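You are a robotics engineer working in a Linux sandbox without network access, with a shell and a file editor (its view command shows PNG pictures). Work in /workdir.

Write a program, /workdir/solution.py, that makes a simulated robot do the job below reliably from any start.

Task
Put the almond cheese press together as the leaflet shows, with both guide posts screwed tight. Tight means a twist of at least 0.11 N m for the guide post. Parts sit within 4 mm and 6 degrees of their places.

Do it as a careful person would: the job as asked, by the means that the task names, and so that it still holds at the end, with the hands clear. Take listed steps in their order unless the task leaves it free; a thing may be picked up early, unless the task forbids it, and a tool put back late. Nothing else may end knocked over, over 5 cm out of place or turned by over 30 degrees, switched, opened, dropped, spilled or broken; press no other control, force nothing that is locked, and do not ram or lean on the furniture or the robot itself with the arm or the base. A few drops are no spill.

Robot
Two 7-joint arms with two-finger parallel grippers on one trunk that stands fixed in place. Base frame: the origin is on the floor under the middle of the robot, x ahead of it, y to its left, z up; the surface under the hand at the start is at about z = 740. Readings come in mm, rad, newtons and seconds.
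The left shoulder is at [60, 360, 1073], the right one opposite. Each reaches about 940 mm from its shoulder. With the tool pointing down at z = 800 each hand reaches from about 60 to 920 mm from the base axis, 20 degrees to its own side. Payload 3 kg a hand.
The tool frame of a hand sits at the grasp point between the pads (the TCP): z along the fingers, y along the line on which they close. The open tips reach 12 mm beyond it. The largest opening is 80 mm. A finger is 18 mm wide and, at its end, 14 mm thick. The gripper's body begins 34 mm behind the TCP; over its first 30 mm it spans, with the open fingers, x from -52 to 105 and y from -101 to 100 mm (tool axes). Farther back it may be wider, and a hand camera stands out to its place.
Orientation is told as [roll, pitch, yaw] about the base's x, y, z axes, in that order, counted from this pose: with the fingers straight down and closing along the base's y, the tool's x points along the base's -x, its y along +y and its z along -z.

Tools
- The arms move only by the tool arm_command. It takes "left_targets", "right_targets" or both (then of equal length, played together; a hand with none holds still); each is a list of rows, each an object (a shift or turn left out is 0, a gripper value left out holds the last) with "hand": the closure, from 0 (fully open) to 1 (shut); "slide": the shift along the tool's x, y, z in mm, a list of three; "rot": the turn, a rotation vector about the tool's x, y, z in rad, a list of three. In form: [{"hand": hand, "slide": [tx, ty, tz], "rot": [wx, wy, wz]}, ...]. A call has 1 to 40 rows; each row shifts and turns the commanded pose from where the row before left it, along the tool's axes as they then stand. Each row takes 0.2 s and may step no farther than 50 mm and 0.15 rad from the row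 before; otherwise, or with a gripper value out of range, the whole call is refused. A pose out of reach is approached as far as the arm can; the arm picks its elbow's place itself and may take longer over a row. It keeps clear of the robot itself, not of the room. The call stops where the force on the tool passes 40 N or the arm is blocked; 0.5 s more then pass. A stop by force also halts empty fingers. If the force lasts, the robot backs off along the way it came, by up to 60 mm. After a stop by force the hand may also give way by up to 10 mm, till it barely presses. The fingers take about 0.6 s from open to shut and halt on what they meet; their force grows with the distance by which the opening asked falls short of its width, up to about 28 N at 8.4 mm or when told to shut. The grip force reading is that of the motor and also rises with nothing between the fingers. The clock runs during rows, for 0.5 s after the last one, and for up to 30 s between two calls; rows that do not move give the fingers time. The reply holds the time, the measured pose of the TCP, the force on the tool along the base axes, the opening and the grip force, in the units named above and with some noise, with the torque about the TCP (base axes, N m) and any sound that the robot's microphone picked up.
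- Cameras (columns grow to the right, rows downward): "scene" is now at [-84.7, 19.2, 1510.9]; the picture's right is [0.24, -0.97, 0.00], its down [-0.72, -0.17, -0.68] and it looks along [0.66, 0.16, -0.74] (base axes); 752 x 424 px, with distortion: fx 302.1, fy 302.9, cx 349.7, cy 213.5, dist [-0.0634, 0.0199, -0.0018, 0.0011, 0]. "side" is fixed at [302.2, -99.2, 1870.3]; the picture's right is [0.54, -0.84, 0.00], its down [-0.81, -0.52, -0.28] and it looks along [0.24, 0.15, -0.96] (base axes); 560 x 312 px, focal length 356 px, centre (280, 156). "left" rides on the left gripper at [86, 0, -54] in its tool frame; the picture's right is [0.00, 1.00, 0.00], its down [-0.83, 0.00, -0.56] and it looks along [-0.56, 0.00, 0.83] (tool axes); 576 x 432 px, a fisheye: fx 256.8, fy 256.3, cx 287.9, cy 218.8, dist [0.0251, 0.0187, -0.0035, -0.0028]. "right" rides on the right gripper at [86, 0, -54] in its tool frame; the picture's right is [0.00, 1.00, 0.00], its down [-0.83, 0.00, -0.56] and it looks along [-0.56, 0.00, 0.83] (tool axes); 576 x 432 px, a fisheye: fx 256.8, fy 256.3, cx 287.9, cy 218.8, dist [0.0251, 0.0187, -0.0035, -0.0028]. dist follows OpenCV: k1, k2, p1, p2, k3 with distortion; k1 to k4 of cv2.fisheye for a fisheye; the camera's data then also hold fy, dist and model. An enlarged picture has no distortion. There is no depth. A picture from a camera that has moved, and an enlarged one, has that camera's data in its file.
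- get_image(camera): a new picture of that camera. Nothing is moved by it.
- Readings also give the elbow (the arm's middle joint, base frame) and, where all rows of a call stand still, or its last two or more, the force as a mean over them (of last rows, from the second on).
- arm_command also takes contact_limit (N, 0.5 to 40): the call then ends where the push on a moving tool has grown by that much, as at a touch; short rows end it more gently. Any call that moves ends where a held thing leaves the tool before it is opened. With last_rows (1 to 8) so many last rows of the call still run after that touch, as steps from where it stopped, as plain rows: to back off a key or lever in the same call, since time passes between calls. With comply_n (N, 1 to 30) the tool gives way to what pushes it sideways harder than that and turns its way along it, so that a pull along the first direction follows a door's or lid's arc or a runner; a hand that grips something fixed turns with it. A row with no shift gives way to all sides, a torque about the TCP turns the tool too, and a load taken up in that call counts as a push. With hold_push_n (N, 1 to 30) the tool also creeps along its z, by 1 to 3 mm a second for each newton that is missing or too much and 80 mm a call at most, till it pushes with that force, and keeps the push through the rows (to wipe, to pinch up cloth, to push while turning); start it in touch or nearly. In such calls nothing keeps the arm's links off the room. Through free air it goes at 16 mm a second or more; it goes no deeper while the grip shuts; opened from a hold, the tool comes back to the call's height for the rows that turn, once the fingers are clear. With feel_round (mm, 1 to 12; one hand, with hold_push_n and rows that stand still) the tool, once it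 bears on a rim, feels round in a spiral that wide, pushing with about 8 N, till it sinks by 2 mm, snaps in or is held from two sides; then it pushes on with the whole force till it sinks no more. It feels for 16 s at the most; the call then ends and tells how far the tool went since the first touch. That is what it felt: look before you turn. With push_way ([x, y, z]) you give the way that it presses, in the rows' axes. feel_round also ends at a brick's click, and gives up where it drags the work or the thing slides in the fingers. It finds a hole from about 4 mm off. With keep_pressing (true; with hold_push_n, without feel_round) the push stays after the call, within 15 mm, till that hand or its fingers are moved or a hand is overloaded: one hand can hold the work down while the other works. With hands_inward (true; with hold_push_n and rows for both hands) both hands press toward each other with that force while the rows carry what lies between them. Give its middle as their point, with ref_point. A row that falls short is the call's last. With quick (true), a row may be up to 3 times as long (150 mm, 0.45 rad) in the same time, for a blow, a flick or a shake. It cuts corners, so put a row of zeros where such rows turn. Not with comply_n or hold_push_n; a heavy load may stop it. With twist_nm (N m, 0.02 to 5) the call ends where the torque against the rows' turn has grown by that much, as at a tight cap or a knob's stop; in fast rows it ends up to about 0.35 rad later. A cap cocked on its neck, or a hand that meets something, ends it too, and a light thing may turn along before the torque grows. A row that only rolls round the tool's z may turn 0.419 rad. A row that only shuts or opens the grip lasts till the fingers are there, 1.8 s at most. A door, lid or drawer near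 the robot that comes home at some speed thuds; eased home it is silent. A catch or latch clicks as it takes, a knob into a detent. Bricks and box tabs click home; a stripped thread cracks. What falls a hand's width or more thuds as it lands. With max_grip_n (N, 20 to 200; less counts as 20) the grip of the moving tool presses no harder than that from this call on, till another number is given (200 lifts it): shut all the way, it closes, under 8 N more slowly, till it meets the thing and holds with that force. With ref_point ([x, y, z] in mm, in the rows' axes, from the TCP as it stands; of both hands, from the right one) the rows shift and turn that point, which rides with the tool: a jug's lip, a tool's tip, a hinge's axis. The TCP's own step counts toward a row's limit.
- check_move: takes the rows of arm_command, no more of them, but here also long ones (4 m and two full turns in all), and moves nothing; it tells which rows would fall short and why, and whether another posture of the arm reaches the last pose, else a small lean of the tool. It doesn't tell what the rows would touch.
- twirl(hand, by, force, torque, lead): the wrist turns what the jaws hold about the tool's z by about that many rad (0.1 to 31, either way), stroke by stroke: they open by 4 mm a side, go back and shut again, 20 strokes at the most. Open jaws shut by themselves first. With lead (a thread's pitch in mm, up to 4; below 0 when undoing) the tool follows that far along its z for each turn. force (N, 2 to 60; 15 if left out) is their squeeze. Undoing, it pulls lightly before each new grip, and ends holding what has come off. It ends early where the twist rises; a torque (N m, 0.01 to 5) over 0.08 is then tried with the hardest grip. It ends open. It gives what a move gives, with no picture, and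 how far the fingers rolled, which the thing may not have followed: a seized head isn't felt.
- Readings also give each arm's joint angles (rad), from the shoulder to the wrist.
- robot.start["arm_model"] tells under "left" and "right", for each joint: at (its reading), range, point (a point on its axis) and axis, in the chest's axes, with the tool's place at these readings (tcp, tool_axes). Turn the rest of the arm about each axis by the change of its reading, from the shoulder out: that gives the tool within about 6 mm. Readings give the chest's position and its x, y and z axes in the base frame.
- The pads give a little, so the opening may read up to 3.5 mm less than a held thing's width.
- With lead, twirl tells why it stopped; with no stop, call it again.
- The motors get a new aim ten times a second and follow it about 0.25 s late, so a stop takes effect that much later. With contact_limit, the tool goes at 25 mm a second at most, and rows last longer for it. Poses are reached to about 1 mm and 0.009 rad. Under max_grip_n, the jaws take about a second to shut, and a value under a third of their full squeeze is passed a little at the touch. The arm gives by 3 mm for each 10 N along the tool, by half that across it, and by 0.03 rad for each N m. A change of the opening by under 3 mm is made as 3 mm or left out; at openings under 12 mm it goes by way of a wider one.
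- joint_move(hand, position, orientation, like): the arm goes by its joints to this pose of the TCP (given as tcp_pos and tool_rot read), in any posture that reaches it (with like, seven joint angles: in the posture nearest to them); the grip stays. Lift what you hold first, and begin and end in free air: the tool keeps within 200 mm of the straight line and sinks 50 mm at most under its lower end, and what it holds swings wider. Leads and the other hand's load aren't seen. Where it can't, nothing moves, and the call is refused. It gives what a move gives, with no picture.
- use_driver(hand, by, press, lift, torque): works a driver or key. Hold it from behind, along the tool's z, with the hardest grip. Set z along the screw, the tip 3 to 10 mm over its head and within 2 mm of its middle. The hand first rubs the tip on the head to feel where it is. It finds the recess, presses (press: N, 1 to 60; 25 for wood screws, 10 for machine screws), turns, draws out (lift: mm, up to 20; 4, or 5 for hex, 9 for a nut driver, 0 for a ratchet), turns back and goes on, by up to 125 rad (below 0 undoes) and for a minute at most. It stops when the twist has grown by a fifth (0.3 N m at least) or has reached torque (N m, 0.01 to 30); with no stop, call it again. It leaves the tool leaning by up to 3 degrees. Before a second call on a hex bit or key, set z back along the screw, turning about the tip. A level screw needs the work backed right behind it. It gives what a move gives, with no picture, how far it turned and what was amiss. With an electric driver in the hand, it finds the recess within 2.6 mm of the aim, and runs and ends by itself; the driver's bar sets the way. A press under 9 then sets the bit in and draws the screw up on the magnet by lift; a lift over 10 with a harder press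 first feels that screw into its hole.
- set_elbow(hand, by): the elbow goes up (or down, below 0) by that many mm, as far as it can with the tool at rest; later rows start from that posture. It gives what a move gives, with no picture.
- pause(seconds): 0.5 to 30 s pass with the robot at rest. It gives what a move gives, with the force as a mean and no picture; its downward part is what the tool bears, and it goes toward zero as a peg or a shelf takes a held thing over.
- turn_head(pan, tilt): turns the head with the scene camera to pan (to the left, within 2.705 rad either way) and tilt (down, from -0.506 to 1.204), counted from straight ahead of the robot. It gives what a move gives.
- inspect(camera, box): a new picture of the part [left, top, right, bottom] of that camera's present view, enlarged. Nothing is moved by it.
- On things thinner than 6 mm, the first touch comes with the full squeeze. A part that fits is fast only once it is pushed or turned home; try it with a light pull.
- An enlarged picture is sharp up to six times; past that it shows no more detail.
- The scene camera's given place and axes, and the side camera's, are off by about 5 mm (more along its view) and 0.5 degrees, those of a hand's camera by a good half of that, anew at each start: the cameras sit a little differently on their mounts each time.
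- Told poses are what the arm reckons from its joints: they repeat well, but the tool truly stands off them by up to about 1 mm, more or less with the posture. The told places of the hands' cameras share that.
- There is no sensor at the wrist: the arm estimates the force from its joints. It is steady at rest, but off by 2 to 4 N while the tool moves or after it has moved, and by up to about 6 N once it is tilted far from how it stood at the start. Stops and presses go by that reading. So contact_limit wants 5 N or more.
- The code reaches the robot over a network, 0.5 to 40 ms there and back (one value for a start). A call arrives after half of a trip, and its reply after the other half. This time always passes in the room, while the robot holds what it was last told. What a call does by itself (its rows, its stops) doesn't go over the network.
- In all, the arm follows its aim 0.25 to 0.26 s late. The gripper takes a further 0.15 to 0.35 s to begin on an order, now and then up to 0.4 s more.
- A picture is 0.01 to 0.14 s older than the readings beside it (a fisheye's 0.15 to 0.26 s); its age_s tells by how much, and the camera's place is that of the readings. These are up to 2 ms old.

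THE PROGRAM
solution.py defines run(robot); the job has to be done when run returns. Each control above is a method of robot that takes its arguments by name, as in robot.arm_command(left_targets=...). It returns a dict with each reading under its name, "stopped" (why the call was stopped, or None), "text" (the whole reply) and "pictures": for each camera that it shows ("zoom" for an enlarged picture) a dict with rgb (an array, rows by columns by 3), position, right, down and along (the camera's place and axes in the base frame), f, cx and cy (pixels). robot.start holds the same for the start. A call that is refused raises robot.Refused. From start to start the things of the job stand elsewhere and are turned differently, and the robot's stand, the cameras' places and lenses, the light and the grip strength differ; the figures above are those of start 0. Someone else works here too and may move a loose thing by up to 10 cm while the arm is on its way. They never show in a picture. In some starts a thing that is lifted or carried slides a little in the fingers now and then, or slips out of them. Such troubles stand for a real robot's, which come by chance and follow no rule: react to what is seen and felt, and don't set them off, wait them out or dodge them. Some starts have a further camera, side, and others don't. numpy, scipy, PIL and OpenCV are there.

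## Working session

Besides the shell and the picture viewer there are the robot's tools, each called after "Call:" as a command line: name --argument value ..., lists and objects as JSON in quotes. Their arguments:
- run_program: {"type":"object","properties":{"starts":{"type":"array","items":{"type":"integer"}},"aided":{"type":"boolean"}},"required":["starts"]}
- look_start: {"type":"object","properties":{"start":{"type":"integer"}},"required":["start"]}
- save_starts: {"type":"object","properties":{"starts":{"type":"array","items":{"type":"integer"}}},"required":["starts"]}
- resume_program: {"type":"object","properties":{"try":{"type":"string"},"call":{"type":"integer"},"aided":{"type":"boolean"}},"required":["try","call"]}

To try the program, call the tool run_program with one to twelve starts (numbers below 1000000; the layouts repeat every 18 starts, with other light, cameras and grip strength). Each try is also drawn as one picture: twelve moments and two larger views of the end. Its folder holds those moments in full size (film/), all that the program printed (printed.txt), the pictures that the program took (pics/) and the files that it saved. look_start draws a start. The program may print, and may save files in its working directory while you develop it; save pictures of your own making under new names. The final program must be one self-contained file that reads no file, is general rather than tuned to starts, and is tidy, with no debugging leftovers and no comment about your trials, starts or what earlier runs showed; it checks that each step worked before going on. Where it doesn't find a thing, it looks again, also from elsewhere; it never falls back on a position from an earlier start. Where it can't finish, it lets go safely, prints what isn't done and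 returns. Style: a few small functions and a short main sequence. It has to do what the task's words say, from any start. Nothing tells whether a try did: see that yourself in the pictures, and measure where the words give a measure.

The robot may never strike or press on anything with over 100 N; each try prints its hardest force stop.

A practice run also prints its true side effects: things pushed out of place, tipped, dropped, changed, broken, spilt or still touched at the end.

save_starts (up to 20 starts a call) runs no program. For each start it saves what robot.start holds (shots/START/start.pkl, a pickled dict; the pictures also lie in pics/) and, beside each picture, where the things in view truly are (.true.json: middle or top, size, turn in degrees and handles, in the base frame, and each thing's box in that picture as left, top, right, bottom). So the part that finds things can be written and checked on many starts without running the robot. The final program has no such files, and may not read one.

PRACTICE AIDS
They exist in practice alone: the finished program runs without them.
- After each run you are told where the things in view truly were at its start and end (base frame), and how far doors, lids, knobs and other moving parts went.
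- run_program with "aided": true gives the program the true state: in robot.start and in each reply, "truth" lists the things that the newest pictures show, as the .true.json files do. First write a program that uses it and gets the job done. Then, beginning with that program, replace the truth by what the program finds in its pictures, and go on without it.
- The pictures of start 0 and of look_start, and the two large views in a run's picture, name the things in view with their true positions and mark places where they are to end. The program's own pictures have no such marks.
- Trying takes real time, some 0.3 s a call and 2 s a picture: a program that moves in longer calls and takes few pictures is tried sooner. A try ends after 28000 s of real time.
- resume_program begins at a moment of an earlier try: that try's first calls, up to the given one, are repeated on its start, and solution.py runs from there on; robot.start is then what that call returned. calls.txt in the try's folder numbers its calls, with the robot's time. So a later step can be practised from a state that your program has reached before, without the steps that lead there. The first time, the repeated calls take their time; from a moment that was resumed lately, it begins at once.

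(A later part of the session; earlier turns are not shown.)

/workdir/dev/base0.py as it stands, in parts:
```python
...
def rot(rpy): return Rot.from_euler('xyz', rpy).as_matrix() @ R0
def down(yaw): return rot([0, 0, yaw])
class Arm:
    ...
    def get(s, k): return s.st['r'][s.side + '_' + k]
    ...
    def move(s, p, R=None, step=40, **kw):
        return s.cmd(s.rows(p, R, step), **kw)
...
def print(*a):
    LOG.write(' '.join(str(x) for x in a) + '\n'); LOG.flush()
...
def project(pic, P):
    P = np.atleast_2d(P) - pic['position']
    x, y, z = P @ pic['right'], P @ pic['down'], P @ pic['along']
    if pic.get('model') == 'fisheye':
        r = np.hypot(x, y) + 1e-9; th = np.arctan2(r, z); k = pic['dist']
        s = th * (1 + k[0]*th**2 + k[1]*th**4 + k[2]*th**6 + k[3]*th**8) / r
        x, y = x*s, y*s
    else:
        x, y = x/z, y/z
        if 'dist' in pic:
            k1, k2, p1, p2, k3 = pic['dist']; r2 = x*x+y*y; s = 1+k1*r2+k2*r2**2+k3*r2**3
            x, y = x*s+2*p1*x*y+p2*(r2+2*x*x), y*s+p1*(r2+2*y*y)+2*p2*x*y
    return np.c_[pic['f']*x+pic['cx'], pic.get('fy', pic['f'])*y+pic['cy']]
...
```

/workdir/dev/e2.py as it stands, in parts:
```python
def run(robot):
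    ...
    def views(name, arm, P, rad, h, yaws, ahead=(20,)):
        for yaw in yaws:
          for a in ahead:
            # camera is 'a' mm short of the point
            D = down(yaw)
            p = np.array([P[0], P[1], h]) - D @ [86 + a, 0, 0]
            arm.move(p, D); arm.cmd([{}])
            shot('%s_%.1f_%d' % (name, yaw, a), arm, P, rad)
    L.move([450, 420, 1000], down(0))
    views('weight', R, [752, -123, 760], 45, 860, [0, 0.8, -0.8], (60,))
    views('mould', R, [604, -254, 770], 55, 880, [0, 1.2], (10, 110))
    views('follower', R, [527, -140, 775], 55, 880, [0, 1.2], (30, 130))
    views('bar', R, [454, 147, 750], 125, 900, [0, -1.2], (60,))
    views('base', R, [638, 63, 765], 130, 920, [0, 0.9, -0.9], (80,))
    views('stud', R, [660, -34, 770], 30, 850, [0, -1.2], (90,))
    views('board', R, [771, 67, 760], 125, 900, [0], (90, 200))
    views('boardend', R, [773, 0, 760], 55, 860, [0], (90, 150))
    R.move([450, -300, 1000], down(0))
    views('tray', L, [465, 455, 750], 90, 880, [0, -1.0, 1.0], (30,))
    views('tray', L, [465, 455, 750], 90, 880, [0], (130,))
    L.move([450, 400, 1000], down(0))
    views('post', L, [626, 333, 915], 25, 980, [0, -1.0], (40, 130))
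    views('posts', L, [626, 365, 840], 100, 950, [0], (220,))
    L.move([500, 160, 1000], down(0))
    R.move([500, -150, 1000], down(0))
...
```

Call:
run_program --starts '[0]'

```text
start 0: the program crashed; ended at 15 s after 16 calls; force stops 0; side effects: none; picture: runs/004_start0/film.png
truly, at the start (base frame, mm): press base middle [638.0, 63.0, 759.0], turned -77.0 degrees; drip tray middle [465.0, 455.0, 752.0], turned -114.0 degrees; cheese mould middle [604.0, -254.0, 767.0], turned -11.0 degrees; follower middle [527.0, -140.0, 777.0], turned 106.0 degrees; iron weight middle [752.0, -123.0, 755.0], turned -111.0 degrees; cheese mould middle [738.0, -231.0, 767.0], turned 41.0 degrees; follower middle [457.0, -13.0, 777.0], turned -167.0 degrees; iron weight middle [863.0, -240.0, 755.0], turned 145.0 degrees; pressing board middle [771.0, 67.0, 761.0], turned -88.0 degrees; tie bar middle [454.0, 147.0, 748.0], turned -109.0 degrees; guide post middle [626.0, 397.0, 838.0], turned -89.0 degrees; guide post middle [626.0, 333.0, 838.0], turned -89.0 degrees; peg block middle [626.0, 365.0, 754.0], turned -89.0 degrees; carrying knob middle [633.0, 530.0, 792.0], turned -90.0 degrees; yellow stick lid middle [593.0, 630.0, 804.0], turned 0.0 degrees; teal stick lid middle [551.0, 630.0, 804.0], turned 0.0 degrees
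truly, at the end (base frame, mm): press base middle [638.0, 63.0, 759.0], turned -77.0 degrees; drip tray middle [465.0, 455.0, 752.0], turned -114.0 degrees; cheese mould middle [604.0, -254.0, 767.0], turned -11.0 degrees; follower middle [527.0, -140.0, 777.0], turned 106.0 degrees; iron weight middle [752.0, -123.0, 755.0], turned -111.0 degrees; cheese mould middle [738.0, -231.0, 767.0], turned 41.0 degrees; follower middle [457.0, -13.0, 777.0], turned -167.0 degrees; iron weight middle [863.0, -240.0, 755.0], turned 145.0 degrees; pressing board middle [771.0, 67.0, 761.0], turned -88.0 degrees; tie bar middle [454.0, 147.0, 748.0], turned -109.0 degrees; guide post middle [626.0, 397.0, 838.0], turned -89.0 degrees; guide post middle [626.0, 333.0, 838.0], turned -89.0 degrees; carrying knob middle [633.0, 530.0, 792.0], turned -90.0 degrees; teal stick lid middle [551.0, 630.0, 804.0], turned 0.0 degrees; peg block middle [626.0, 365.0, 754.0], turned -89.0 degrees; yellow stick lid middle [593.0, 630.0, 804.0], turned 0.0 degrees
Traceback (most recent call last):
  File "solution.py", line 82, in run
    views('mould', R, [604, -254, 770], 55, 880, [0, 1.2], (10, 110))
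    ~~~~~^^^^^^^^^^^^^^^^^^^^^^^^^^^^^^^^^^^^^^^^^^^^^^^^^^^^^^^^^^^^
  File "solution.py", line 79, in views
    shot('%s_%.1f_%d' % (name, yaw, a), arm, P, rad)
    ~~~~^^^^^^^^^^^^^^^^^^^^^^^^^^^^^^^^^^^^^^^^^^^^
  File "solution.py", line 69, in shot
    pic = zoom(arm, P, rad)
  File "solution.py", line 63, in zoom
    return arm.robot.inspect(camera=arm.side, box=box)['pictures']['zoom']
           ~~~~~~~~~~~~~~~~~^^^^^^^^^^^^^^^^^^^^^^^^^^
Refused: -30 is not a number from 0 to 432
```

```bash
cd /workdir; d=$(ls -d runs/* | tail -1); ls $d; grep -v "^left\|^right" $d/log.txt | tr '\n' ';'; grep -v "stop None" $d/log.txt | grep stop; tail -1 $d/calls.txt
```

```text
calls.txt
film
film.png
log.txt
pics
printed.txt
solution.py
weight_0.0_60 757.7;weight_0.8_60 760.1;weight_-0.8_60 795.0;mould_0.0_10 637.0;15 14.5 s arm_command
```

```bash
cd /workdir/dev; sed -i 's/- D @ \[86 + a, 0, 0\]/+ D @ [a - 86, 0, 0]/; s/(90, 200))/(60, 200))/; s/860, \[0\], (90, 150))/860, [0], (60, 150))/' e2.py; cat base0.py e2.py > ../solution.py
```

```text
(no output)
```

Call:
run_program --starts '[0]' --aided true

```text
start 0: the program ran to its end; ended at 108 s after 107 calls; force stops 0; side effects: none; picture: runs/005_start0/film.png
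truly, at the start (base frame, mm): press base middle [638.0, 63.0, 759.0], turned -77.0 degrees; drip tray middle [465.0, 455.0, 752.0], turned -114.0 degrees; cheese mould middle [604.0, -254.0, 767.0], turned -11.0 degrees; follower middle [527.0, -140.0, 777.0], turned 106.0 degrees; iron weight middle [752.0, -123.0, 755.0], turned -111.0 degrees; cheese mould middle [738.0, -231.0, 767.0], turned 41.0 degrees; follower middle [457.0, -13.0, 777.0], turned -167.0 degrees; iron weight middle [863.0, -240.0, 755.0], turned 145.0 degrees; pressing board middle [771.0, 67.0, 761.0], turned -88.0 degrees; tie bar middle [454.0, 147.0, 748.0], turned -109.0 degrees; guide post middle [626.0, 397.0, 838.0], turned -89.0 degrees; guide post middle [626.0, 333.0, 838.0], turned -89.0 degrees; peg block middle [626.0, 365.0, 754.0], turned -89.0 degrees; carrying knob middle [633.0, 530.0, 792.0], turned -90.0 degrees; yellow stick lid middle [593.0, 630.0, 804.0], turned 0.0 degrees; teal stick lid middle [551.0, 630.0, 804.0], turned 0.0 degrees
truly, at the end (base frame, mm): press base middle [638.0, 63.0, 759.0], turned -77.0 degrees; drip tray middle [465.0, 455.0, 752.0], turned -114.0 degrees; cheese mould middle [604.0, -254.0, 767.0], turned -11.0 degrees; follower middle [527.0, -140.0, 777.0], turned 106.0 degrees; iron weight middle [752.0, -123.0, 755.0], turned -111.0 degrees; cheese mould middle [738.0, -231.0, 767.0], turned 41.0 degrees; follower middle [457.0, -13.0, 777.0], turned -167.0 degrees; iron weight middle [863.0, -240.0, 755.0], turned 145.0 degrees; pressing board middle [771.0, 67.0, 761.0], turned -88.0 degrees; tie bar middle [454.0, 147.0, 748.0], turned -109.0 degrees; guide post middle [626.0, 397.0, 838.0], turned -89.0 degrees; guide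 post middle [626.0, 333.0, 838.0], turned -89.0 degrees; peg block middle [626.0, 365.0, 754.0], turned -89.0 degrees; carrying knob middle [633.0, 530.0, 792.0], turned -90.0 degrees
```

```bash
cd /workdir; d=$(ls -d runs/* | tail -1); ls $d; grep -v "^left\|^right" $d/log.txt | tr '\n' ';'; grep -v "stop None" $d/log.txt | grep stop; tail -1 $d/calls.txt
```

```text
calls.txt
film
film.png
log.txt
pics
printed.txt
shots.pkl
solution.py
weight_0.0_60 953.3;weight_0.8_60 943.5;weight_-0.8_60 950.3;mould_0.0_10 605.6;mould_0.0_110 983.2;mould_1.2_10 612.2;mould_1.2_110 983.2;follower_0.0_30 647.1;follower_0.0_130 1006.4;follower_1.2_30 647.8;follower_1.2_130 1007.2;bar_0.0_60 326.7;bar_-1.2_60 325.2;base_0.0_80 343.4;base_0.9_80 341.8;base_-0.9_80 341.3;stud_0.0_90 1503.8;stud_-1.2_90 1505.8;board_0.0_60 323.1;board_0.0_200 518.5;boardend_0.0_60 850.0;boardend_0.0_150 1034.3;tray_0.0_30 419.2;tray_-1.0_30 417.1;tray_1.0_30 419.2;tray_0.0_130 645.3;post_0.0_40 1309.0;post_0.0_130 1895.9;post_-1.0_40 1293.5;post_-1.0_130 1899.0;posts_0.0_220 637.8;handside 818.5;handfront 819.0;handback 819.0;finger 1748.6;leaflet 269.0;107 107.7 s inspect
```

```bash
cd /workdir; cat > dev/show.py <<'EOF'
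import sys, pickle, numpy as np, cv2
d=pickle.load(open(sys.argv[1],'rb')); cols=int(sys.argv[2]); sc=float(sys.argv[3])
ims=[]
for n in sys.argv[4:]:
    im=d[n]['pic']['rgb'].copy(); im=cv2.resize(im,None,fx=sc,fy=sc,interpolation=cv2.INTER_AREA)
    cv2.putText(im,n,(5,15),0,0.5,(255,255,0),1); ims.append(im)
W=max(i.shape[1] for i in ims);H=max(i.shape[0] for i in ims)
o=np.zeros((H*((len(ims)+cols-1)//cols),W*cols,3),np.uint8)
for j,i in enumerate(ims): o[j//cols*H:j//cols*H+i.shape[0], j%cols*W:j%cols*W+i.shape[1]]=i
cv2.imwrite('/workdir/pics/m.png',o[...,::-1])
EOF
python3 dev/show.py runs/005_start0/shots.pkl 4 0.7 weight_0.0_60 mould_0.0_10 mould_0.0_110 follower_0.0_30 follower_0.0_130 stud_0.0_90 boardend_0.0_60 tray_0.0_30 tray_0.0_130 post_0.0_40 post_0.0_130 posts_0.0_220; cp pics/m.png pics/m1.png;  python3 dev/show.py runs/005_start0/shots.pkl 3 0.9 handside handfront finger
```

```text
(no output)
```

View /workdir/pics/m1.png

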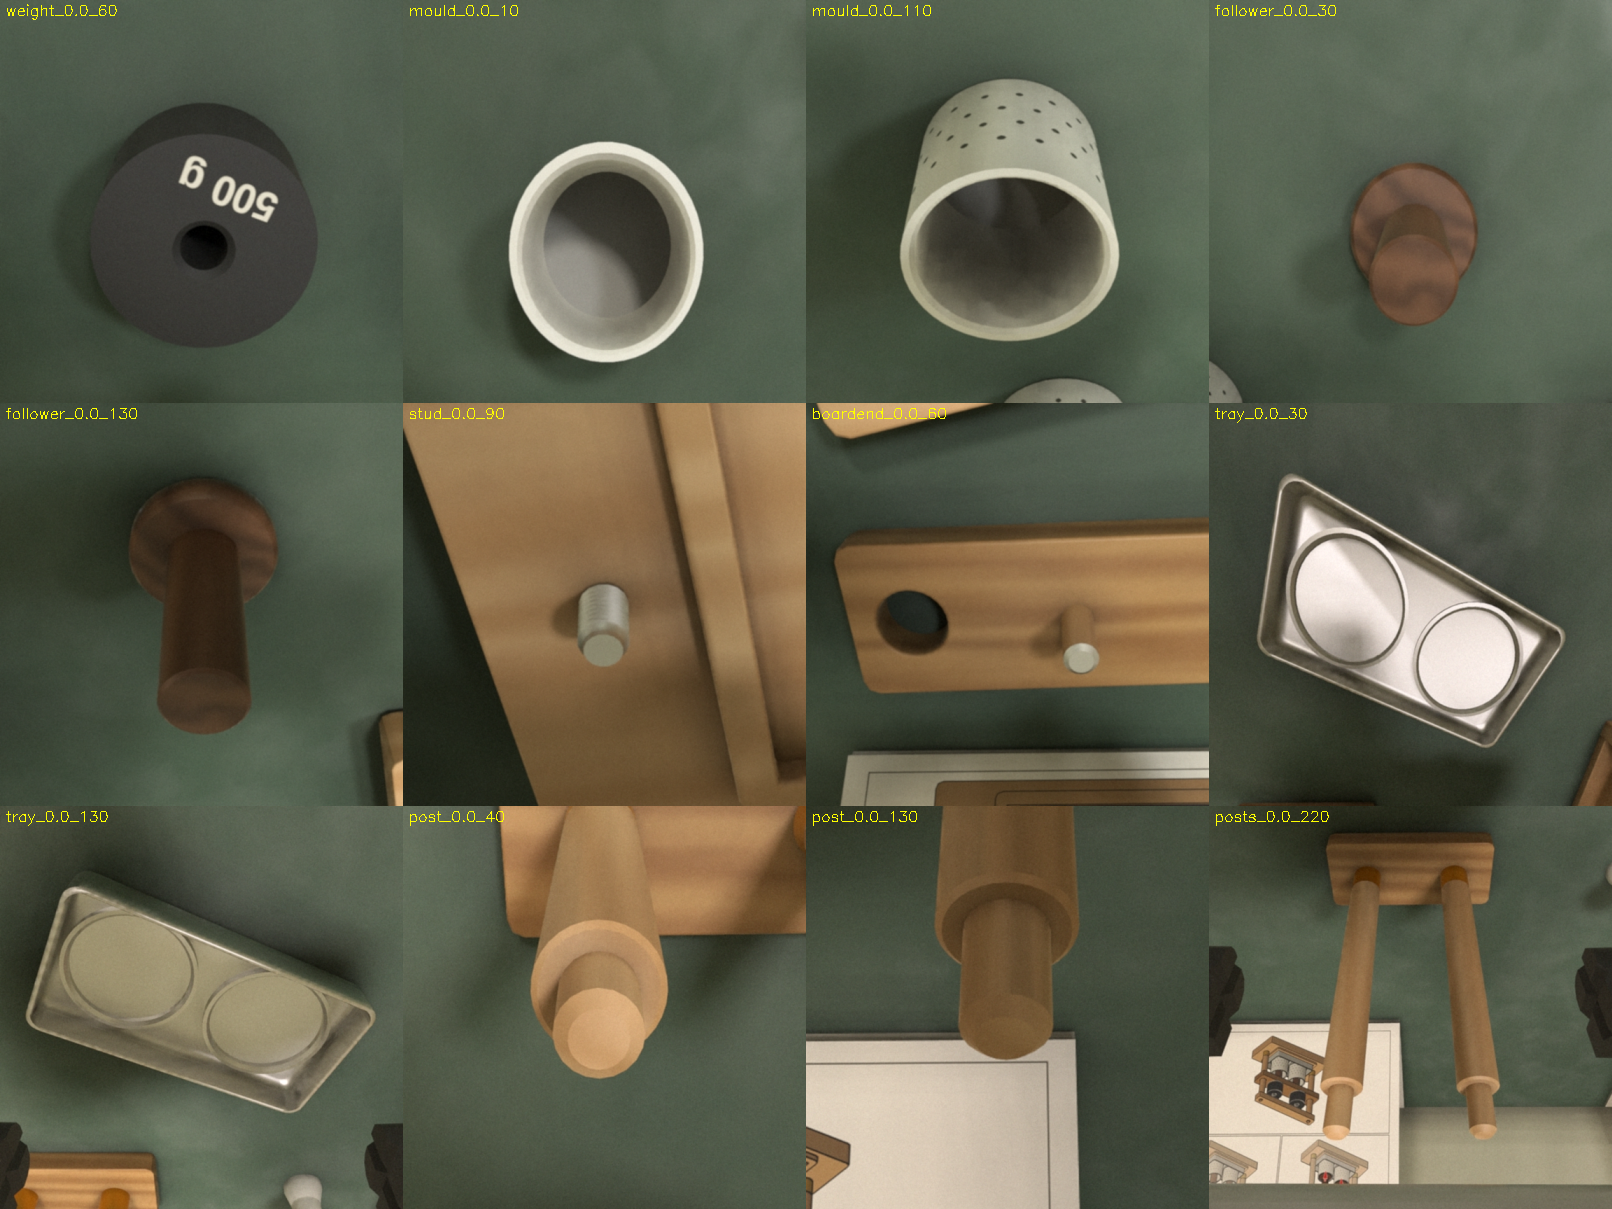

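View /workdir/pics/m.png

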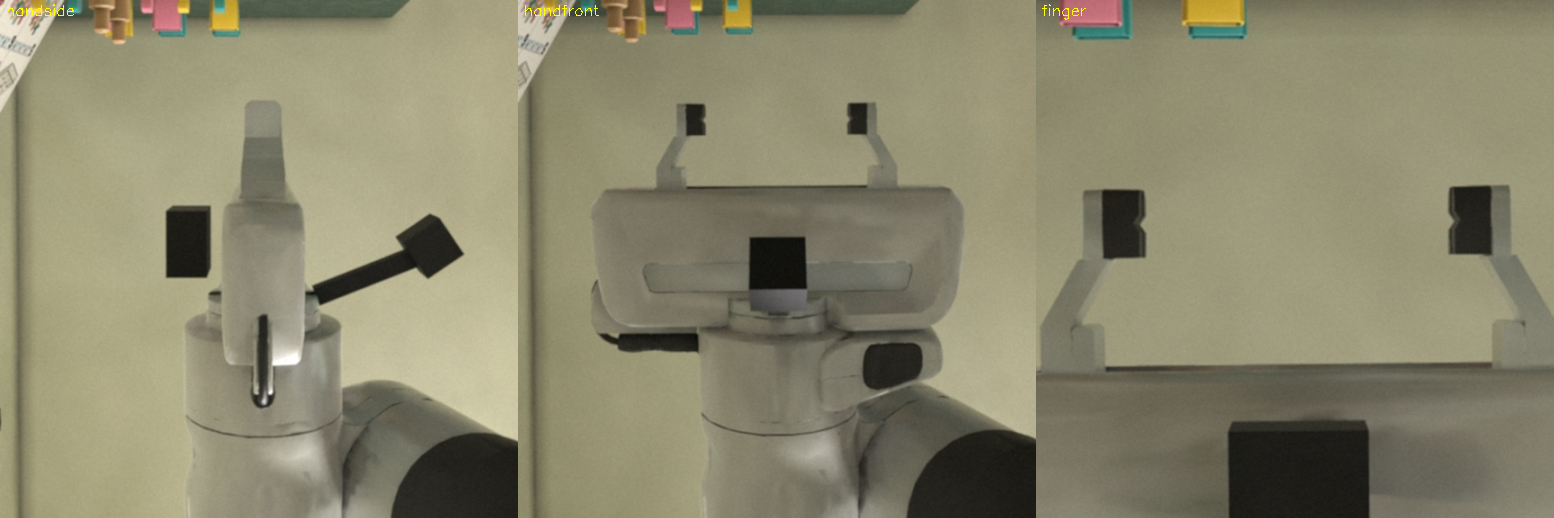

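```bash
cd /workdir; cat > dev/ortho.py <<'EOF'
import sys, pickle, numpy as np, cv2
def proj(pic,P):
    P=P-pic['position']; x,y,z=P@pic['right'],P@pic['down'],P@pic['along']
    return np.stack([pic['f']*x/z+pic['cx'],pic['f']*y/z+pic['cy']],-1)
def ortho(pic,o,ex,ey,hx,hy,s,step=10):
    a=np.arange(-hx*s,hx*s)/s; b=np.arange(-hy*s,hy*s)/s
    P=np.array(o,float)+a[None,:,None]*np.array(ex,float)+b[:,None,None]*np.array(ey,float)
    uv=proj(pic,P).astype(np.float32)
    im=cv2.remap(pic['rgb'],uv[...,0],uv[...,1],cv2.INTER_LINEAR)
    ov=im.copy()
    for v in range(-(hx//step)*step,hx,step):
        cv2.line(ov,(int((v+hx)*s),0),(int((v+hx)*s),im.shape[0]),(0,255,255),1)
    for v in range(-(hy//step)*step,hy,step):
        cv2.line(ov,(0,int((v+hy)*s)),(im.shape[1],int((v+hy)*s)),(0,255,255),1)
    im=cv2.addWeighted(im,0.8,ov,0.2,0)
    for v in range(-(hx//(2*step))*2*step,hx,2*step): cv2.putText(im,str(v),(int((v+hx)*s)-8,10),0,0.35,(255,255,0),1)
    for v in range(-(hy//(2*step))*2*step,hy,2*step): cv2.putText(im,str(v),(0,int((v+hy)*s)+3),0,0.35,(255,255,0),1)
    return im
def sheet(ims,W=1500):
    o=np.zeros((2000,W,3),np.uint8);x=y=h=0
    for i in ims:
        if x+i.shape[1]>W: x=0;y+=h;h=0
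        o[y:y+i.shape[0],x:x+i.shape[1]]=i;x+=i.shape[1];h=max(h,i.shape[0])
    cv2.imwrite('/workdir/pics/m.png',o[:y+h,:,::-1])
if __name__=='__main__':
    d=pickle.load(open('runs/005_start0/shots.pkl','rb'))
    def ax(deg):
        c,s=np.cos(np.radians(deg)),np.sin(np.radians(deg)); return [c,s,0],[s,-c,0]
    Lp=d['Lp']
    sheet([ortho(d['base_0.0_80']['pic'],[638,63,770],*ax(-77),130,62,3),
      ortho(d['tray_0.0_30']['pic'],[465,455,764],*ax(-114),85,48,4),
      ortho(d['board_0.0_60']['pic'],[771,67,758],*ax(-88),125,32,3),
      ortho(d['bar_0.0_60']['pic'],[454,147,756],*ax(-109),125,25,3),
      ortho(d['handside']['pic'],Lp+[0,0,80],[-1,0,0],[0,0,-1],120,100,2),
      ortho(d['handback']['pic'],Lp+[0,-40,80],[1,0,0],[0,0,-1],120,100,2),
      ortho(d['leaflet']['pic'],[870,-140,870],[1,0,0],[0,0,-1],130,140,1.5),
      ])
EOF
python3 dev/ortho.py
```

```text
(no output)
```

View /workdir/pics/m.png

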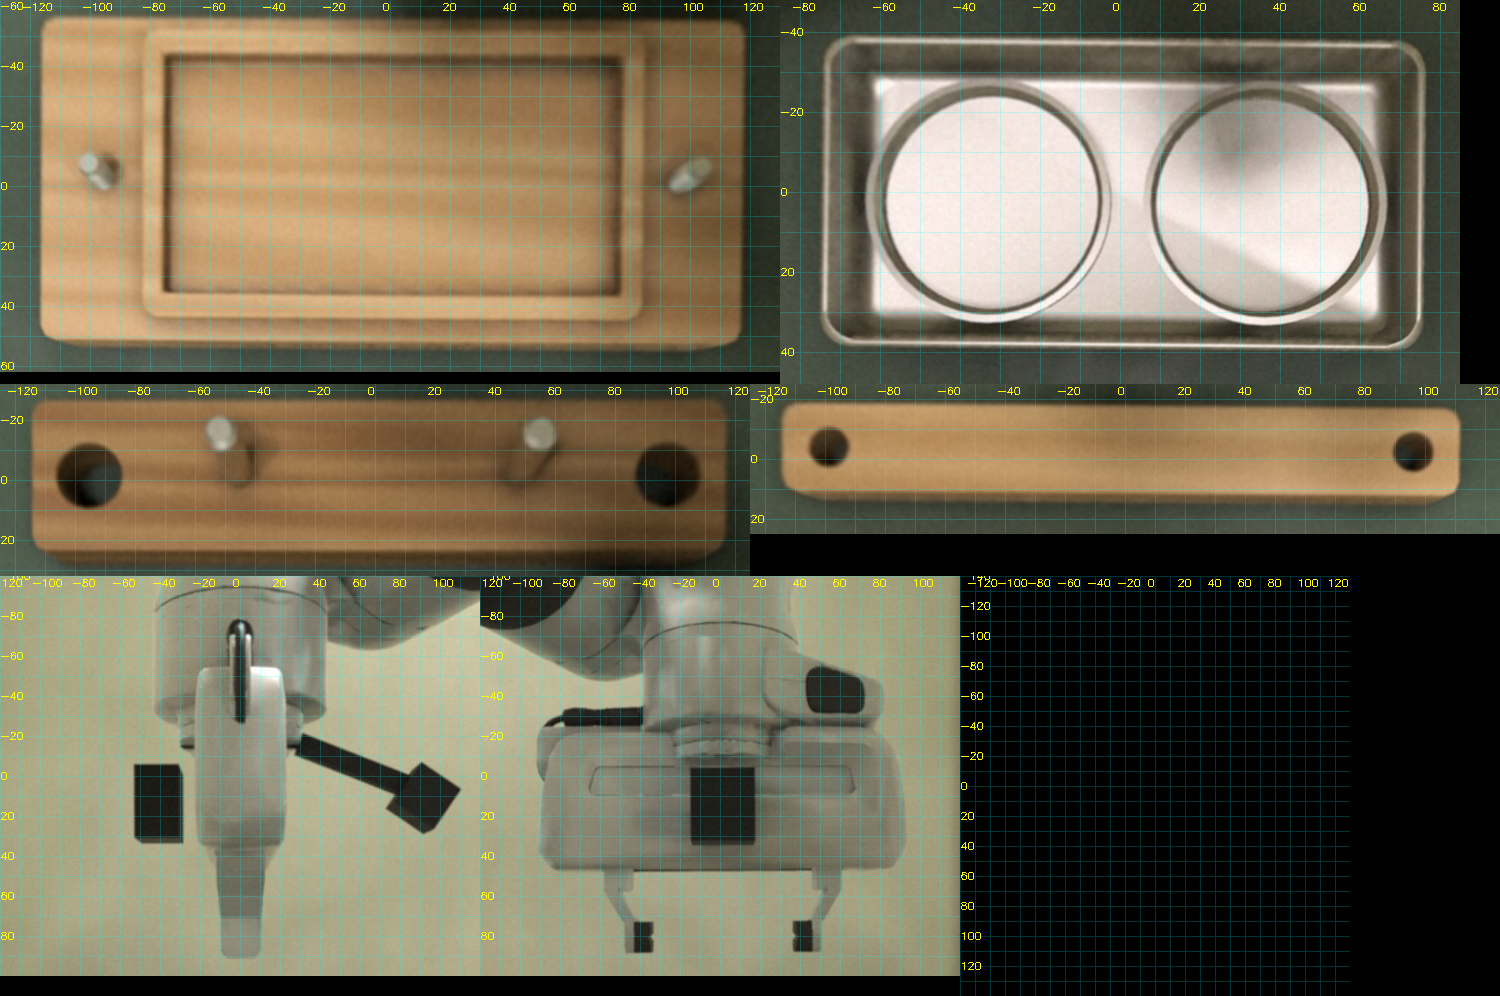

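```bash
cd /workdir; cat > dev/bundle.py <<'EOF'
import pickle, numpy as np, cv2, sys
from scipy.spatial.transform import Rotation as Rot
from scipy.optimize import least_squares
sys.path.insert(0,'dev')
from ortho import sheet
d=pickle.load(open('runs/005_start0/shots.pkl','rb'))
def outline(L,W,rc,nl=20,nw=8,nc=8):
    a,b=L/2-rc,W/2-rc; P=[];N=[]
    for k,(sx,sy) in enumerate([(1,1),(-1,1),(-1,-1),(1,-1)]):
        t=(k+(np.arange(nc)+.5)/nc)*np.pi/2; n=np.c_[np.cos(t),np.sin(t)]
        P.append([sx*a,sy*b]+rc*n);N.append(n)
    if nl:
        s=((np.arange(nl)+.5)/nl*2-1)*a; u=((np.arange(nw)+.5)/nw*2-1)*b
        for g in (1,-1):
            P.append(np.c_[s,0*s+g*W/2]);N.append(np.tile([0,g],(nl,1)))
            P.append(np.c_[0*u+g*L/2,u]);N.append(np.tile([g,0],(nw,1)))
    return np.vstack(P),np.vstack(N)
# edge spec: (x,y,z,L,W,rc,mode) mode: top / foot(visible if facing) / back (visible if facing away) 
def C(x,z,D,m='top'): return (x,0,z,D,D,D/2,m,0)
def Rr(z,L,W,rc,m='top'): return (0,0,z,L,W,rc,m,1)
D=dict(bL=244,bW=112,bH=24,brc=6,rL=170,rW=96,rH=30,rrc=6,iL=156,iW=82,sx=100,sD=7,sH=39,sD0=9,
 oL=240,oW=52,oH=18,orc=5,ohD=22.5,ohx=100,px=48,pD=7,pH=42,
 tL=232,tW=30,tH=16,trc=5,thD=13.5,thx=100,
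 mD=58,mH=55,mDi=53,mD0=58,wD=54,wH=31,whD=14,wD0=54,fD=49,fH=9,fsD=22,fsH=75,fD0=49,
 yL=153,yW=79,yH=24,yrc=8,cx=35,cD=66,cH=5,yL0=153,yW0=79,
 gD=20,gH=152,gtD=12,gtH=167,gtD2=8,gtH2=169)
def model(k,v):
    g=type('o',(),v)
    if k=='base': return [Rr(g.bH,g.bL,g.bW,g.brc),Rr(0,g.bL,g.bW,g.brc,'foot'),Rr(g.rH,g.rL,g.rW,g.rrc),Rr(g.rH,g.iL,g.iW,0.5),C(g.sx,g.sH,g.sD),C(-g.sx,g.sH,g.sD),C(g.sx,g.bH,g.sD0,'foot'),C(-g.sx,g.bH,g.sD0,'foot')]
    if k=='board': return [Rr(g.oH,g.oL,g.oW,g.orc),Rr(0,g.oL,g.oW,g.orc,'foot'),C(g.ohx,g.oH,g.ohD),C(-g.ohx,g.oH,g.ohD),C(g.px,g.pH,g.pD),C(-g.px,g.pH,g.pD)]
    if k=='bar': return [Rr(g.tH,g.tL,g.tW,g.trc),Rr(0,g.tL,g.tW,g.trc,'foot'),C(g.thx,g.tH,g.thD),C(-g.thx,g.tH,g.thD)]
    if k=='mould': return [C(0,g.mH,g.mD),C(0,g.mH,g.mDi),C(0,0,g.mD0,'foot')]
    if k=='weight': return [C(0,g.wH,g.wD),C(0,g.wH,g.whD),C(0,0,g.wD0,'foot')]
    if k=='follower': return [C(0,g.fH,g.fD),C(0,g.fsH,g.fsD)]
    if k=='tray': return [Rr(g.yH,g.yL,g.yW,g.yrc),C(g.cx,g.cH,g.cD),C(-g.cx,g.cH,g.cD)]
    if k=='post': return [C(0,14+g.gH,g.gD),C(0,14+g.gtH,g.gtD,'back'),C(0,14+g.gtH2,g.gtD2)]
poses=dict(base=[638,63,-77],board=[771,67,-88],bar=[454,147,-109],mould=[604,-254,0],weight=[752,-123,0],follower=[527,-140,0],tray=[465,455,-114],post=[626,333,0])
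alias=dict(stud='base',boardend='board')
views=[(n,alias.get(n.split('_')[0],n.split('_')[0])) for n in d if '_' in n and not n.startswith('posts')]
cal=dict(left=np.zeros(6),right=np.zeros(6))
def cam(n,cal):
    p=d[n]['pic'];A=np.array([p['right'],p['down'],p['along']]).T;c=cal[d[n]['side']]
    A=Rot.from_matrix(A).as_matrix()
    return p['position']+A@c[:3],A@Rot.from_rotvec(c[3:]/100).as_matrix()
def pts(k,v,pose):
    P=[];N=[];M=[];I=[]
    for i,(x,y,z,L,W,rc,m,r) in enumerate(model(k,v)):
        p,n=outline(L,W,rc,*((30,12,3) if r else (0,0,12)))
        P.append(np.c_[p+[x,y],np.full(len(p),z)]);N.append(np.c_[n,np.zeros(len(p))]);M+=[m]*len(p);I+=[i]*len(p)
    R=Rot.from_euler('z',pose[2],degrees=True).as_matrix()
    return np.vstack(P)@R.T+[pose[0],pose[1],740],np.vstack(N)@R.T,np.array(M),np.array(I)
def proj(n,cal,P):
    o,A=cam(n,cal);q=(P-o)@A;p=d[n]['pic']
    return q[:,:2]/q[:,2:]*p['f']+[p['cx'],p['cy']],q[:,2]/p['f']
F={n:cv2.GaussianBlur(np.log(d[n]['pic']['rgb'].astype(np.float32)+20),(0,0),1.0) for n,_ in views}
def corr(n,k,rad):
    P,N,M,I=pts(k,D,poses[k]);o,_=cam(n,cal);face=((o-P)*N).sum(1)/np.linalg.norm(o-P,axis=1)
    u,mm=proj(n,cal,P);t=proj(n,cal,P+np.cross([0,0,.1],N))[0]-u;nn=np.c_[t[:,1],-t[:,0]];nn/=np.linalg.norm(nn,axis=1)[:,None]
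    ok=((M=='top')|((M=='foot')&(face>0.15))|((M=='back')&(face<-.05)))&(u>5).all(1)&(u<570).all(1)
    s=np.linspace(-1,1,41);S=(rad/mm)[:,None]*s
    X=(u[:,None]+S[...,None]*nn[:,None]).astype(np.float32)
    g=cv2.remap(F[n],X[...,0]+nn[:,:1].astype('f')*.7,X[...,1]+nn[:,1:].astype('f')*.7,cv2.INTER_CUBIC)-cv2.remap(F[n],X[...,0]-nn[:,:1].astype('f')*.7,X[...,1]-nn[:,1:].astype('f')*.7,cv2.INTER_CUBIC)
    l=g.mean(2);m=np.sqrt(l**2+6*((g-l[...,None])**2).sum(2))
    pk=(m>=np.roll(m,1,1))&(m>=np.roll(m,-1,1));pk[:,[0,-1]]=0
    sc=m*pk*np.exp(-s**2);j=sc.argmax(1);ok&=sc.max(1)>0.025
    return ok,X[np.arange(len(u)),j],nn,mm
def solve(rad,free):
    cs={n:corr(n,k,rad) for n,k in views}
    x0=np.r_[cal['left'],cal['right'],np.ravel(list(poses.values())),[D[f] for f in free]]
    def un(x):
        return dict(left=x[:6],right=x[6:12]),dict(zip(poses,x[12:36].reshape(-1,3))),{**D,**dict(zip(free,x[36:]))}
    def res(x):
        c,ps,v=un(x);out=[];PP={k:pts(k,v,ps[k])[0] for k in ps}
        for n,k in views:
            ok,X,nn,mm=cs[n];out.append((((proj(n,c,PP[k])[0]-X)*nn).sum(1)*mm)[ok])
        return np.concatenate(out+[(x-x0)*0.05])
    r=least_squares(res,x0,loss='cauchy',f_scale=rad/5,max_nfev=8)
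    c,ps,v=un(r.x);cal.update(c);poses.update(ps);D.update(v)
    print(rad,len(r.fun),np.median(abs(r.fun)).round(3),cal['left'].round(2),cal['right'].round(2))
for rad in (5,4,3): solve(rad,[])
fixed=['bL','bW','oL','oW','tL','tW','tH','mH','wH','fsH','gtH2']
free=[f for f in D if f not in fixed]
for rad in (2.5,2,1.5,1.2,1,0.8): solve(rad,free)
for rad in (0.8,0.8): solve(rad,list(D))
print({k:round(float(v),2) for k,v in D.items()});print({k:np.round(v,1).tolist() for k,v in poses.items()})
pickle.dump((cal,poses,D),open('dev/bundle.pkl','wb'))
ims=[]
for n in 'base_0.9_80 stud_0.0_90 boardend_0.0_150 tray_0.0_30 tray_0.0_130 follower_0.0_130 post_0.0_40 mould_0.0_110'.split():
    k=dict(views)[n];im=d[n]['pic']['rgb'].copy();u=proj(n,cal,pts(k,D,poses[k])[0])[0]
    for p in u: cv2.circle(im,tuple(np.round(p*16).astype(int)),20,(255,0,255),-1,cv2.LINE_AA,4)
    ims.append(cv2.resize(im,(400,400),interpolation=cv2.INTER_AREA))
sheet(ims,1600)
EOF
time python3 dev/bundle.py
```

```text
5 5021 0.829 [ 1.54  1.85 -2.16  0.02 -0.47 -0.16] [ 0.11 -0.44 -5.2   0.25 -0.14 -0.16]
4 5192 0.521 [ 1.59  1.95 -2.33  0.03 -0.45 -0.19] [-0.42 -1.08 -5.94  0.07  0.1  -0.04]
3 5182 0.462 [ 1.65  1.84 -2.35 -0.05 -0.46 -0.23] [-0.49 -1.13 -6.02  0.05  0.14 -0.02]
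2.5 5193 0.207 [ 1.5   1.07 -1.87 -0.27 -0.38 -0.2 ] [-0.4  -0.23 -5.77  0.41  0.13 -0.07]
2 5214 0.175 [ 1.2   2.15 -2.84 -0.12 -0.25 -0.09] [-0.38  0.04 -5.74  0.5   0.12 -0.07]
1.5 5211 0.146 [ 1.25  2.36 -3.12 -0.12 -0.27 -0.1 ] [-0.39  0.09 -5.76  0.52  0.12 -0.07]
1.2 5173 0.124 [ 1.26  2.4  -3.19 -0.12 -0.28 -0.11] [-0.4   0.09 -5.78  0.52  0.12 -0.06]
1 5134 0.106 [ 1.27  2.38 -3.18 -0.12 -0.28 -0.12] [-0.41  0.11 -5.79  0.52  0.13 -0.06]
0.8 5092 0.086 [ 1.31  2.34 -3.17 -0.14 -0.31 -0.14] [-0.42  0.1  -5.8   0.52  0.13 -0.06]
0.8 5106 0.084 [ 1.28  2.47 -3.38 -0.14 -0.29 -0.14] [-0.43 -0.53 -5.3   0.44  0.13 -0.03]
0.8 5104 0.082 [ 1.31  2.57 -3.53 -0.15 -0.3  -0.14] [-0.45 -0.76 -5.04  0.43  0.14 -0.02]
{'bL': 244.17, 'bW': 112.35, 'bH': 24.79, 'brc': 6.01, 'rL': 169.86, 'rW': 97.35, 'rH': 29.3, 'rrc': 5.66, 'iL': 155.53, 'iW': 81.68, 'sx': 100.03, 'sD': 6.03, 'sH': 37.88, 'sD0': 7.58, 'oL': 239.73, 'oW': 52.04, 'oH': 14.64, 'orc': 5.82, 'ohD': 22.03, 'ohx': 99.88, 'px': 47.94, 'pD': 10.24, 'pH': 39.58, 'tL': 232.27, 'tW': 30.2, 'tH': 14.71, 'trc': 6.12, 'thD': 12.94, 'thx': 99.84, 'mD': 58.1, 'mH': 53.99, 'mDi': 53.2, 'mD0': 57.92, 'wD': 54.05, 'wH': 29.22, 'whD': 11.22, 'wD0': 53.8, 'fD': 48.77, 'fH': 9.48, 'fsD': 23.9, 'fsH': 73.07, 'fD0': 49.0, 'yL': 152.79, 'yW': 78.33, 'yH': 25.89, 'yrc': 7.12, 'cx': 36.02, 'cD': 63.6, 'cH': 6.49, 'yL0': 153.0, 'yW0': 79.0, 'gD': 20.03, 'gH': 153.54, 'gtD': 12.15, 'gtH': 169.35, 'gtD2': 12.07, 'gtH2': 169.43}
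{'base': [639.2, 63.2, -77.4], 'board': [772.2, 67.3, -87.9], 'bar': [454.8, 147.1, -109.4], 'mould': [605.4, -253.9, -1.2], 'weight': [753.1, -122.5, 3.2], 'follower': [527.5, -139.4, -4.5], 'tray': [465.5, 455.1, -114.5], 'post': [627.5, 332.9, 2.4]}
real	0m36.140s
user	0m44.997s
sys	0m0.364s
```

View /workdir/pics/m.png

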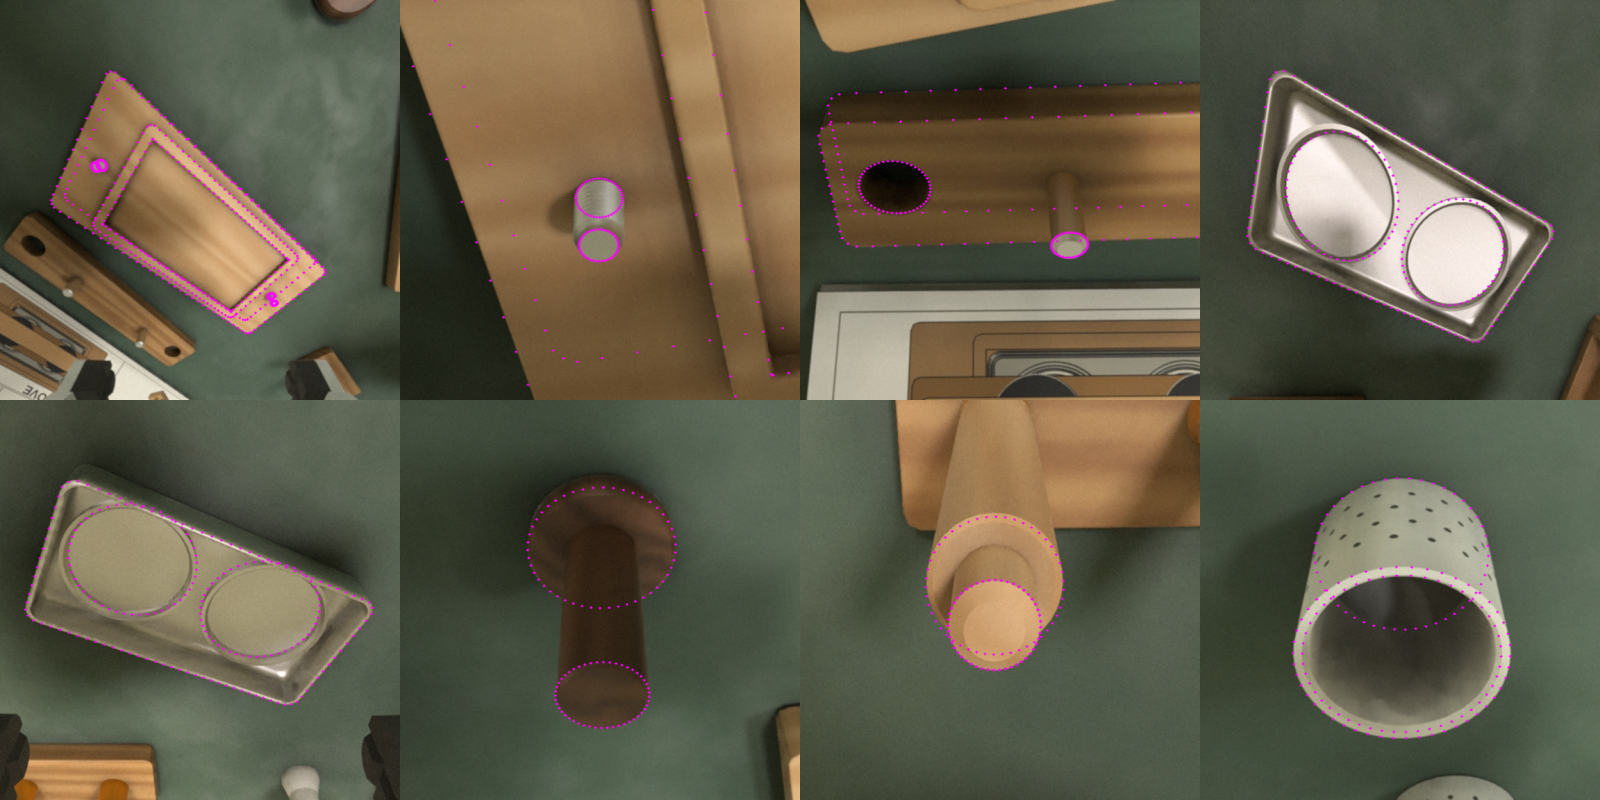

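```bash
cd /workdir; grep "^right" runs/005_start0/log.txt | head -14 | cut -c1-130; python3 - <<'EOF'
import pickle,numpy as np,cv2,json
from PIL import Image
# leaflet corners in the first zoom of start 0 (scene) and side camera
j=json.load(open('runs/002_start0/pics/001_zoom.json'))
def ray(j,u,v):
    d=np.array(j['along'])+np.array(j['right'])*(u-j['cx'])/j['f']+np.array(j['down'])*(v-j['cy'])/j['f'];return np.array(j['position']),d
def at(j,u,v,z):
    o,d=ray(j,u,v);return o+d*(z-o[2])/d[2]
print('bl',at(j,137,355,741),'br',at(j,552,413,741))
for z in (1000,1005,1010): print('tr',at(j,614,84,z))
EOF
```

```text
right t=4.1 p [ 778.4 -124.1  860.9] [0.0, 0.001, 0.0] F [0.9, -0.6, -1.3] T [0.05, 0.24, 0.08] w 79.9 0.1 stop None [] q [0.278, 
right t=4.8 p [ 778.4 -123.7  860.8] [0.0, -0.002, 0.0] F [1.8, -1.0, 0.6] T [0.09, 0.35, 0.11] w 79.9 0.1 stop None [] q [0.278, 
right t=6.6 p [ 770.8 -104.6  860.3] [0.001, -0.002, 0.801] F [1.3, -0.3, -0.1] T [0.04, 0.18, -0.07] w 79.9 0.0 stop None [] q [0
right t=7.3 p [ 770.3 -104.4  859.9] [0.001, -0.002, 0.799] F [0.5, -1.1, -0.8] T [0.15, 0.14, -0.11] w 79.9 0.1 stop None [] q [0
right t=10.3 p [ 770.8 -141.9  860.2] [0.0, 0.003, -0.799] F [-0.4, 0.1, -0.7] T [-0.1, 0.1, 0.0] w 79.9 0.1 stop None [] q [0.36,
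right t=11.1 p [ 770.7 -141.8  860.3] [0.0, 0.002, -0.796] F [-0.3, 0.1, -0.7] T [-0.09, 0.1, 0.0] w 79.9 0.1 stop None [] q [0.36
right t=12.9 p [ 679.4 -253.4  879.8] [0.002, -0.003, 0.002] F [2.0, -0.2, -0.3] T [0.13, 0.22, -0.11] w 79.9 0.1 stop None [] q [
right t=13.6 p [ 679.  -253.1  879.8] [0.0, 0.0, -0.003] F [2.1, -0.9, -0.4] T [0.22, 0.26, -0.12] w 79.9 0.1 stop None [] q [0.14
right t=15.0 p [ 580.1 -254.2  880.7] [0.0, -0.004, -0.003] F [2.8, 0.2, -0.3] T [-0.03, 0.36, 0.03] w 79.9 0.1 stop None [] q [0.
right t=15.7 p [ 580.2 -254.3  880.4] [0.0, 0.0, -0.004] F [1.8, 0.4, 0.0] T [-0.06, 0.28, 0.06] w 79.9 0.0 stop None [] q [0.155,
right t=18.1 p [ 631.  -182.7  880.1] [0.004, 0.003, 1.204] F [1.8, 0.4, -1.0] T [-0.07, 0.18, 0.01] w 79.9 0.1 stop None [] q [0.
right t=18.9 p [ 631.9 -182.6  880.1] [0.003, 0.001, 1.199] F [0.8, 0.2, -1.1] T [-0.06, 0.09, 0.0] w 79.9 0.1 stop None [] q [0.0
right t=20.0 p [ 595.4 -277.2  879.9] [-0.006, -0.004, 1.208] F [3.0, 0.1, -0.4] T [0.0, 0.52, -0.03] w 79.9 0.1 stop None [] q [-
right t=20.8 p [ 595.3 -277.4  879.9] [-0.004, -0.002, 1.208] F [2.4, -0.3, -0.8] T [0.07, 0.44, 0.01] w 79.9 0.0 stop None [] q [
bl [842.5252825  358.77654125 741.        ] br [851.5270773  -64.45200782 741.        ]
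tr [1010.42079945  -60.98604755 1000.        ]
tr [ 999.70323438  -60.20129469 1005.        ]
tr [ 988.9856693   -59.41654183 1010.        ]
```

```bash
cd /workdir/dev; cat > e3.py <<'EOF'
def run(robot):
    st = {'r': robot.start}
    L, R = Arm(robot, 'left', st), Arm(robot, 'right', st)
    S = np.array([60, -360, 1073.])
    def chk(p, M):
        # via a mid pose so that the turn goes the positive way
        rows = []; C = R.R; q = R.p
        for pp, MM in ((R.p, M[0]), (p, M[1])):
            rows.append({'slide': list(C.T @ (np.array(pp) - q)), 'rot': list(Rot.from_matrix(C.T @ MM).as_rotvec())}); C = MM; q = np.array(pp)
        return robot.check_move(right_targets=rows)['text']
    az = 0.25
    u = np.array([np.cos(az), np.sin(az), 0])
    for z, tilt, far in ((800, 0, 0), (950, 0, 0), (760, 0.7, 1), (805, 0.7, 1), (770, -0.3, 0)):
        M = rot([0, tilt, az + np.pi * far])
        zt = M[:, 2]; uu = u - (u @ zt) * zt; uu /= np.linalg.norm(uu)
        for D in (700, 708, 713, 717, 722):
            off = -207 * zt - 88 * uu
            dz = z + off[2] - 1073
            r = np.sqrt(D * D - dz * dz) - off @ u
            print(z, tilt, D, round(r), chk([S[0] + r * u[0], S[1] + r * u[1], z], (rot([0, 0, az + far * 1.6]), M)))
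    for rel in (-2.0, -2.2, -2.5, 3.5, 3.7, 4.0):
        print(rel, chk(S + 650 * u - [0, 0, 250], (rot([0, 0, az + rel / 2]), rot([0, 0, az + rel]))))
    L.move([250, 650, 1080], down(0.6)); R.move([250, -650, 1080], down(-0.6))
    robot.turn_head(pan=0.12, tilt=0.8)
    robot.get_image(camera='scene')
    robot.inspect(camera='scene', box=[230, 130, 500, 290])
EOF
cat base0.py e3.py > ../solution.py
```

```text
(no output)
```

Call:
run_program --starts '[0]' --aided true

```text
start 0: the program ran to its end; ended at 9 s after 36 calls; force stops 0; side effects: none; picture: runs/006_start0/film.png
truly, at the start (base frame, mm): press base middle [638.0, 63.0, 759.0], turned -77.0 degrees; drip tray middle [465.0, 455.0, 752.0], turned -114.0 degrees; cheese mould middle [604.0, -254.0, 767.0], turned -11.0 degrees; follower middle [527.0, -140.0, 777.0], turned 106.0 degrees; iron weight middle [752.0, -123.0, 755.0], turned -111.0 degrees; cheese mould middle [738.0, -231.0, 767.0], turned 41.0 degrees; follower middle [457.0, -13.0, 777.0], turned -167.0 degrees; iron weight middle [863.0, -240.0, 755.0], turned 145.0 degrees; pressing board middle [771.0, 67.0, 761.0], turned -88.0 degrees; tie bar middle [454.0, 147.0, 748.0], turned -109.0 degrees; guide post middle [626.0, 397.0, 838.0], turned -89.0 degrees; guide post middle [626.0, 333.0, 838.0], turned -89.0 degrees; peg block middle [626.0, 365.0, 754.0], turned -89.0 degrees; carrying knob middle [633.0, 530.0, 792.0], turned -90.0 degrees; yellow stick lid middle [593.0, 630.0, 804.0], turned 0.0 degrees; teal stick lid middle [551.0, 630.0, 804.0], turned 0.0 degrees
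truly, at the end (base frame, mm): press base middle [638.0, 63.0, 759.0], turned -77.0 degrees; drip tray middle [465.0, 455.0, 752.0], turned -114.0 degrees; cheese mould middle [604.0, -254.0, 767.0], turned -11.0 degrees; follower middle [527.0, -140.0, 777.0], turned 106.0 degrees; iron weight middle [752.0, -123.0, 755.0], turned -111.0 degrees; cheese mould middle [738.0, -231.0, 767.0], turned 41.0 degrees; follower middle [457.0, -13.0, 777.0], turned -167.0 degrees; iron weight middle [863.0, -240.0, 755.0], turned 145.0 degrees; pressing board middle [771.0, 67.0, 761.0], turned -88.0 degrees; tie bar middle [454.0, 147.0, 748.0], turned -109.0 degrees; guide post middle [626.0, 397.0, 838.0], turned -89.0 degrees; guide post middle [626.0, 333.0, 838.0], turned -89.0 degrees; teal stick lid middle [551.0, 630.0, 804.0], turned 0.0 degrees; yellow stick lid middle [593.0, 630.0, 804.0], turned 0.0 degrees
```

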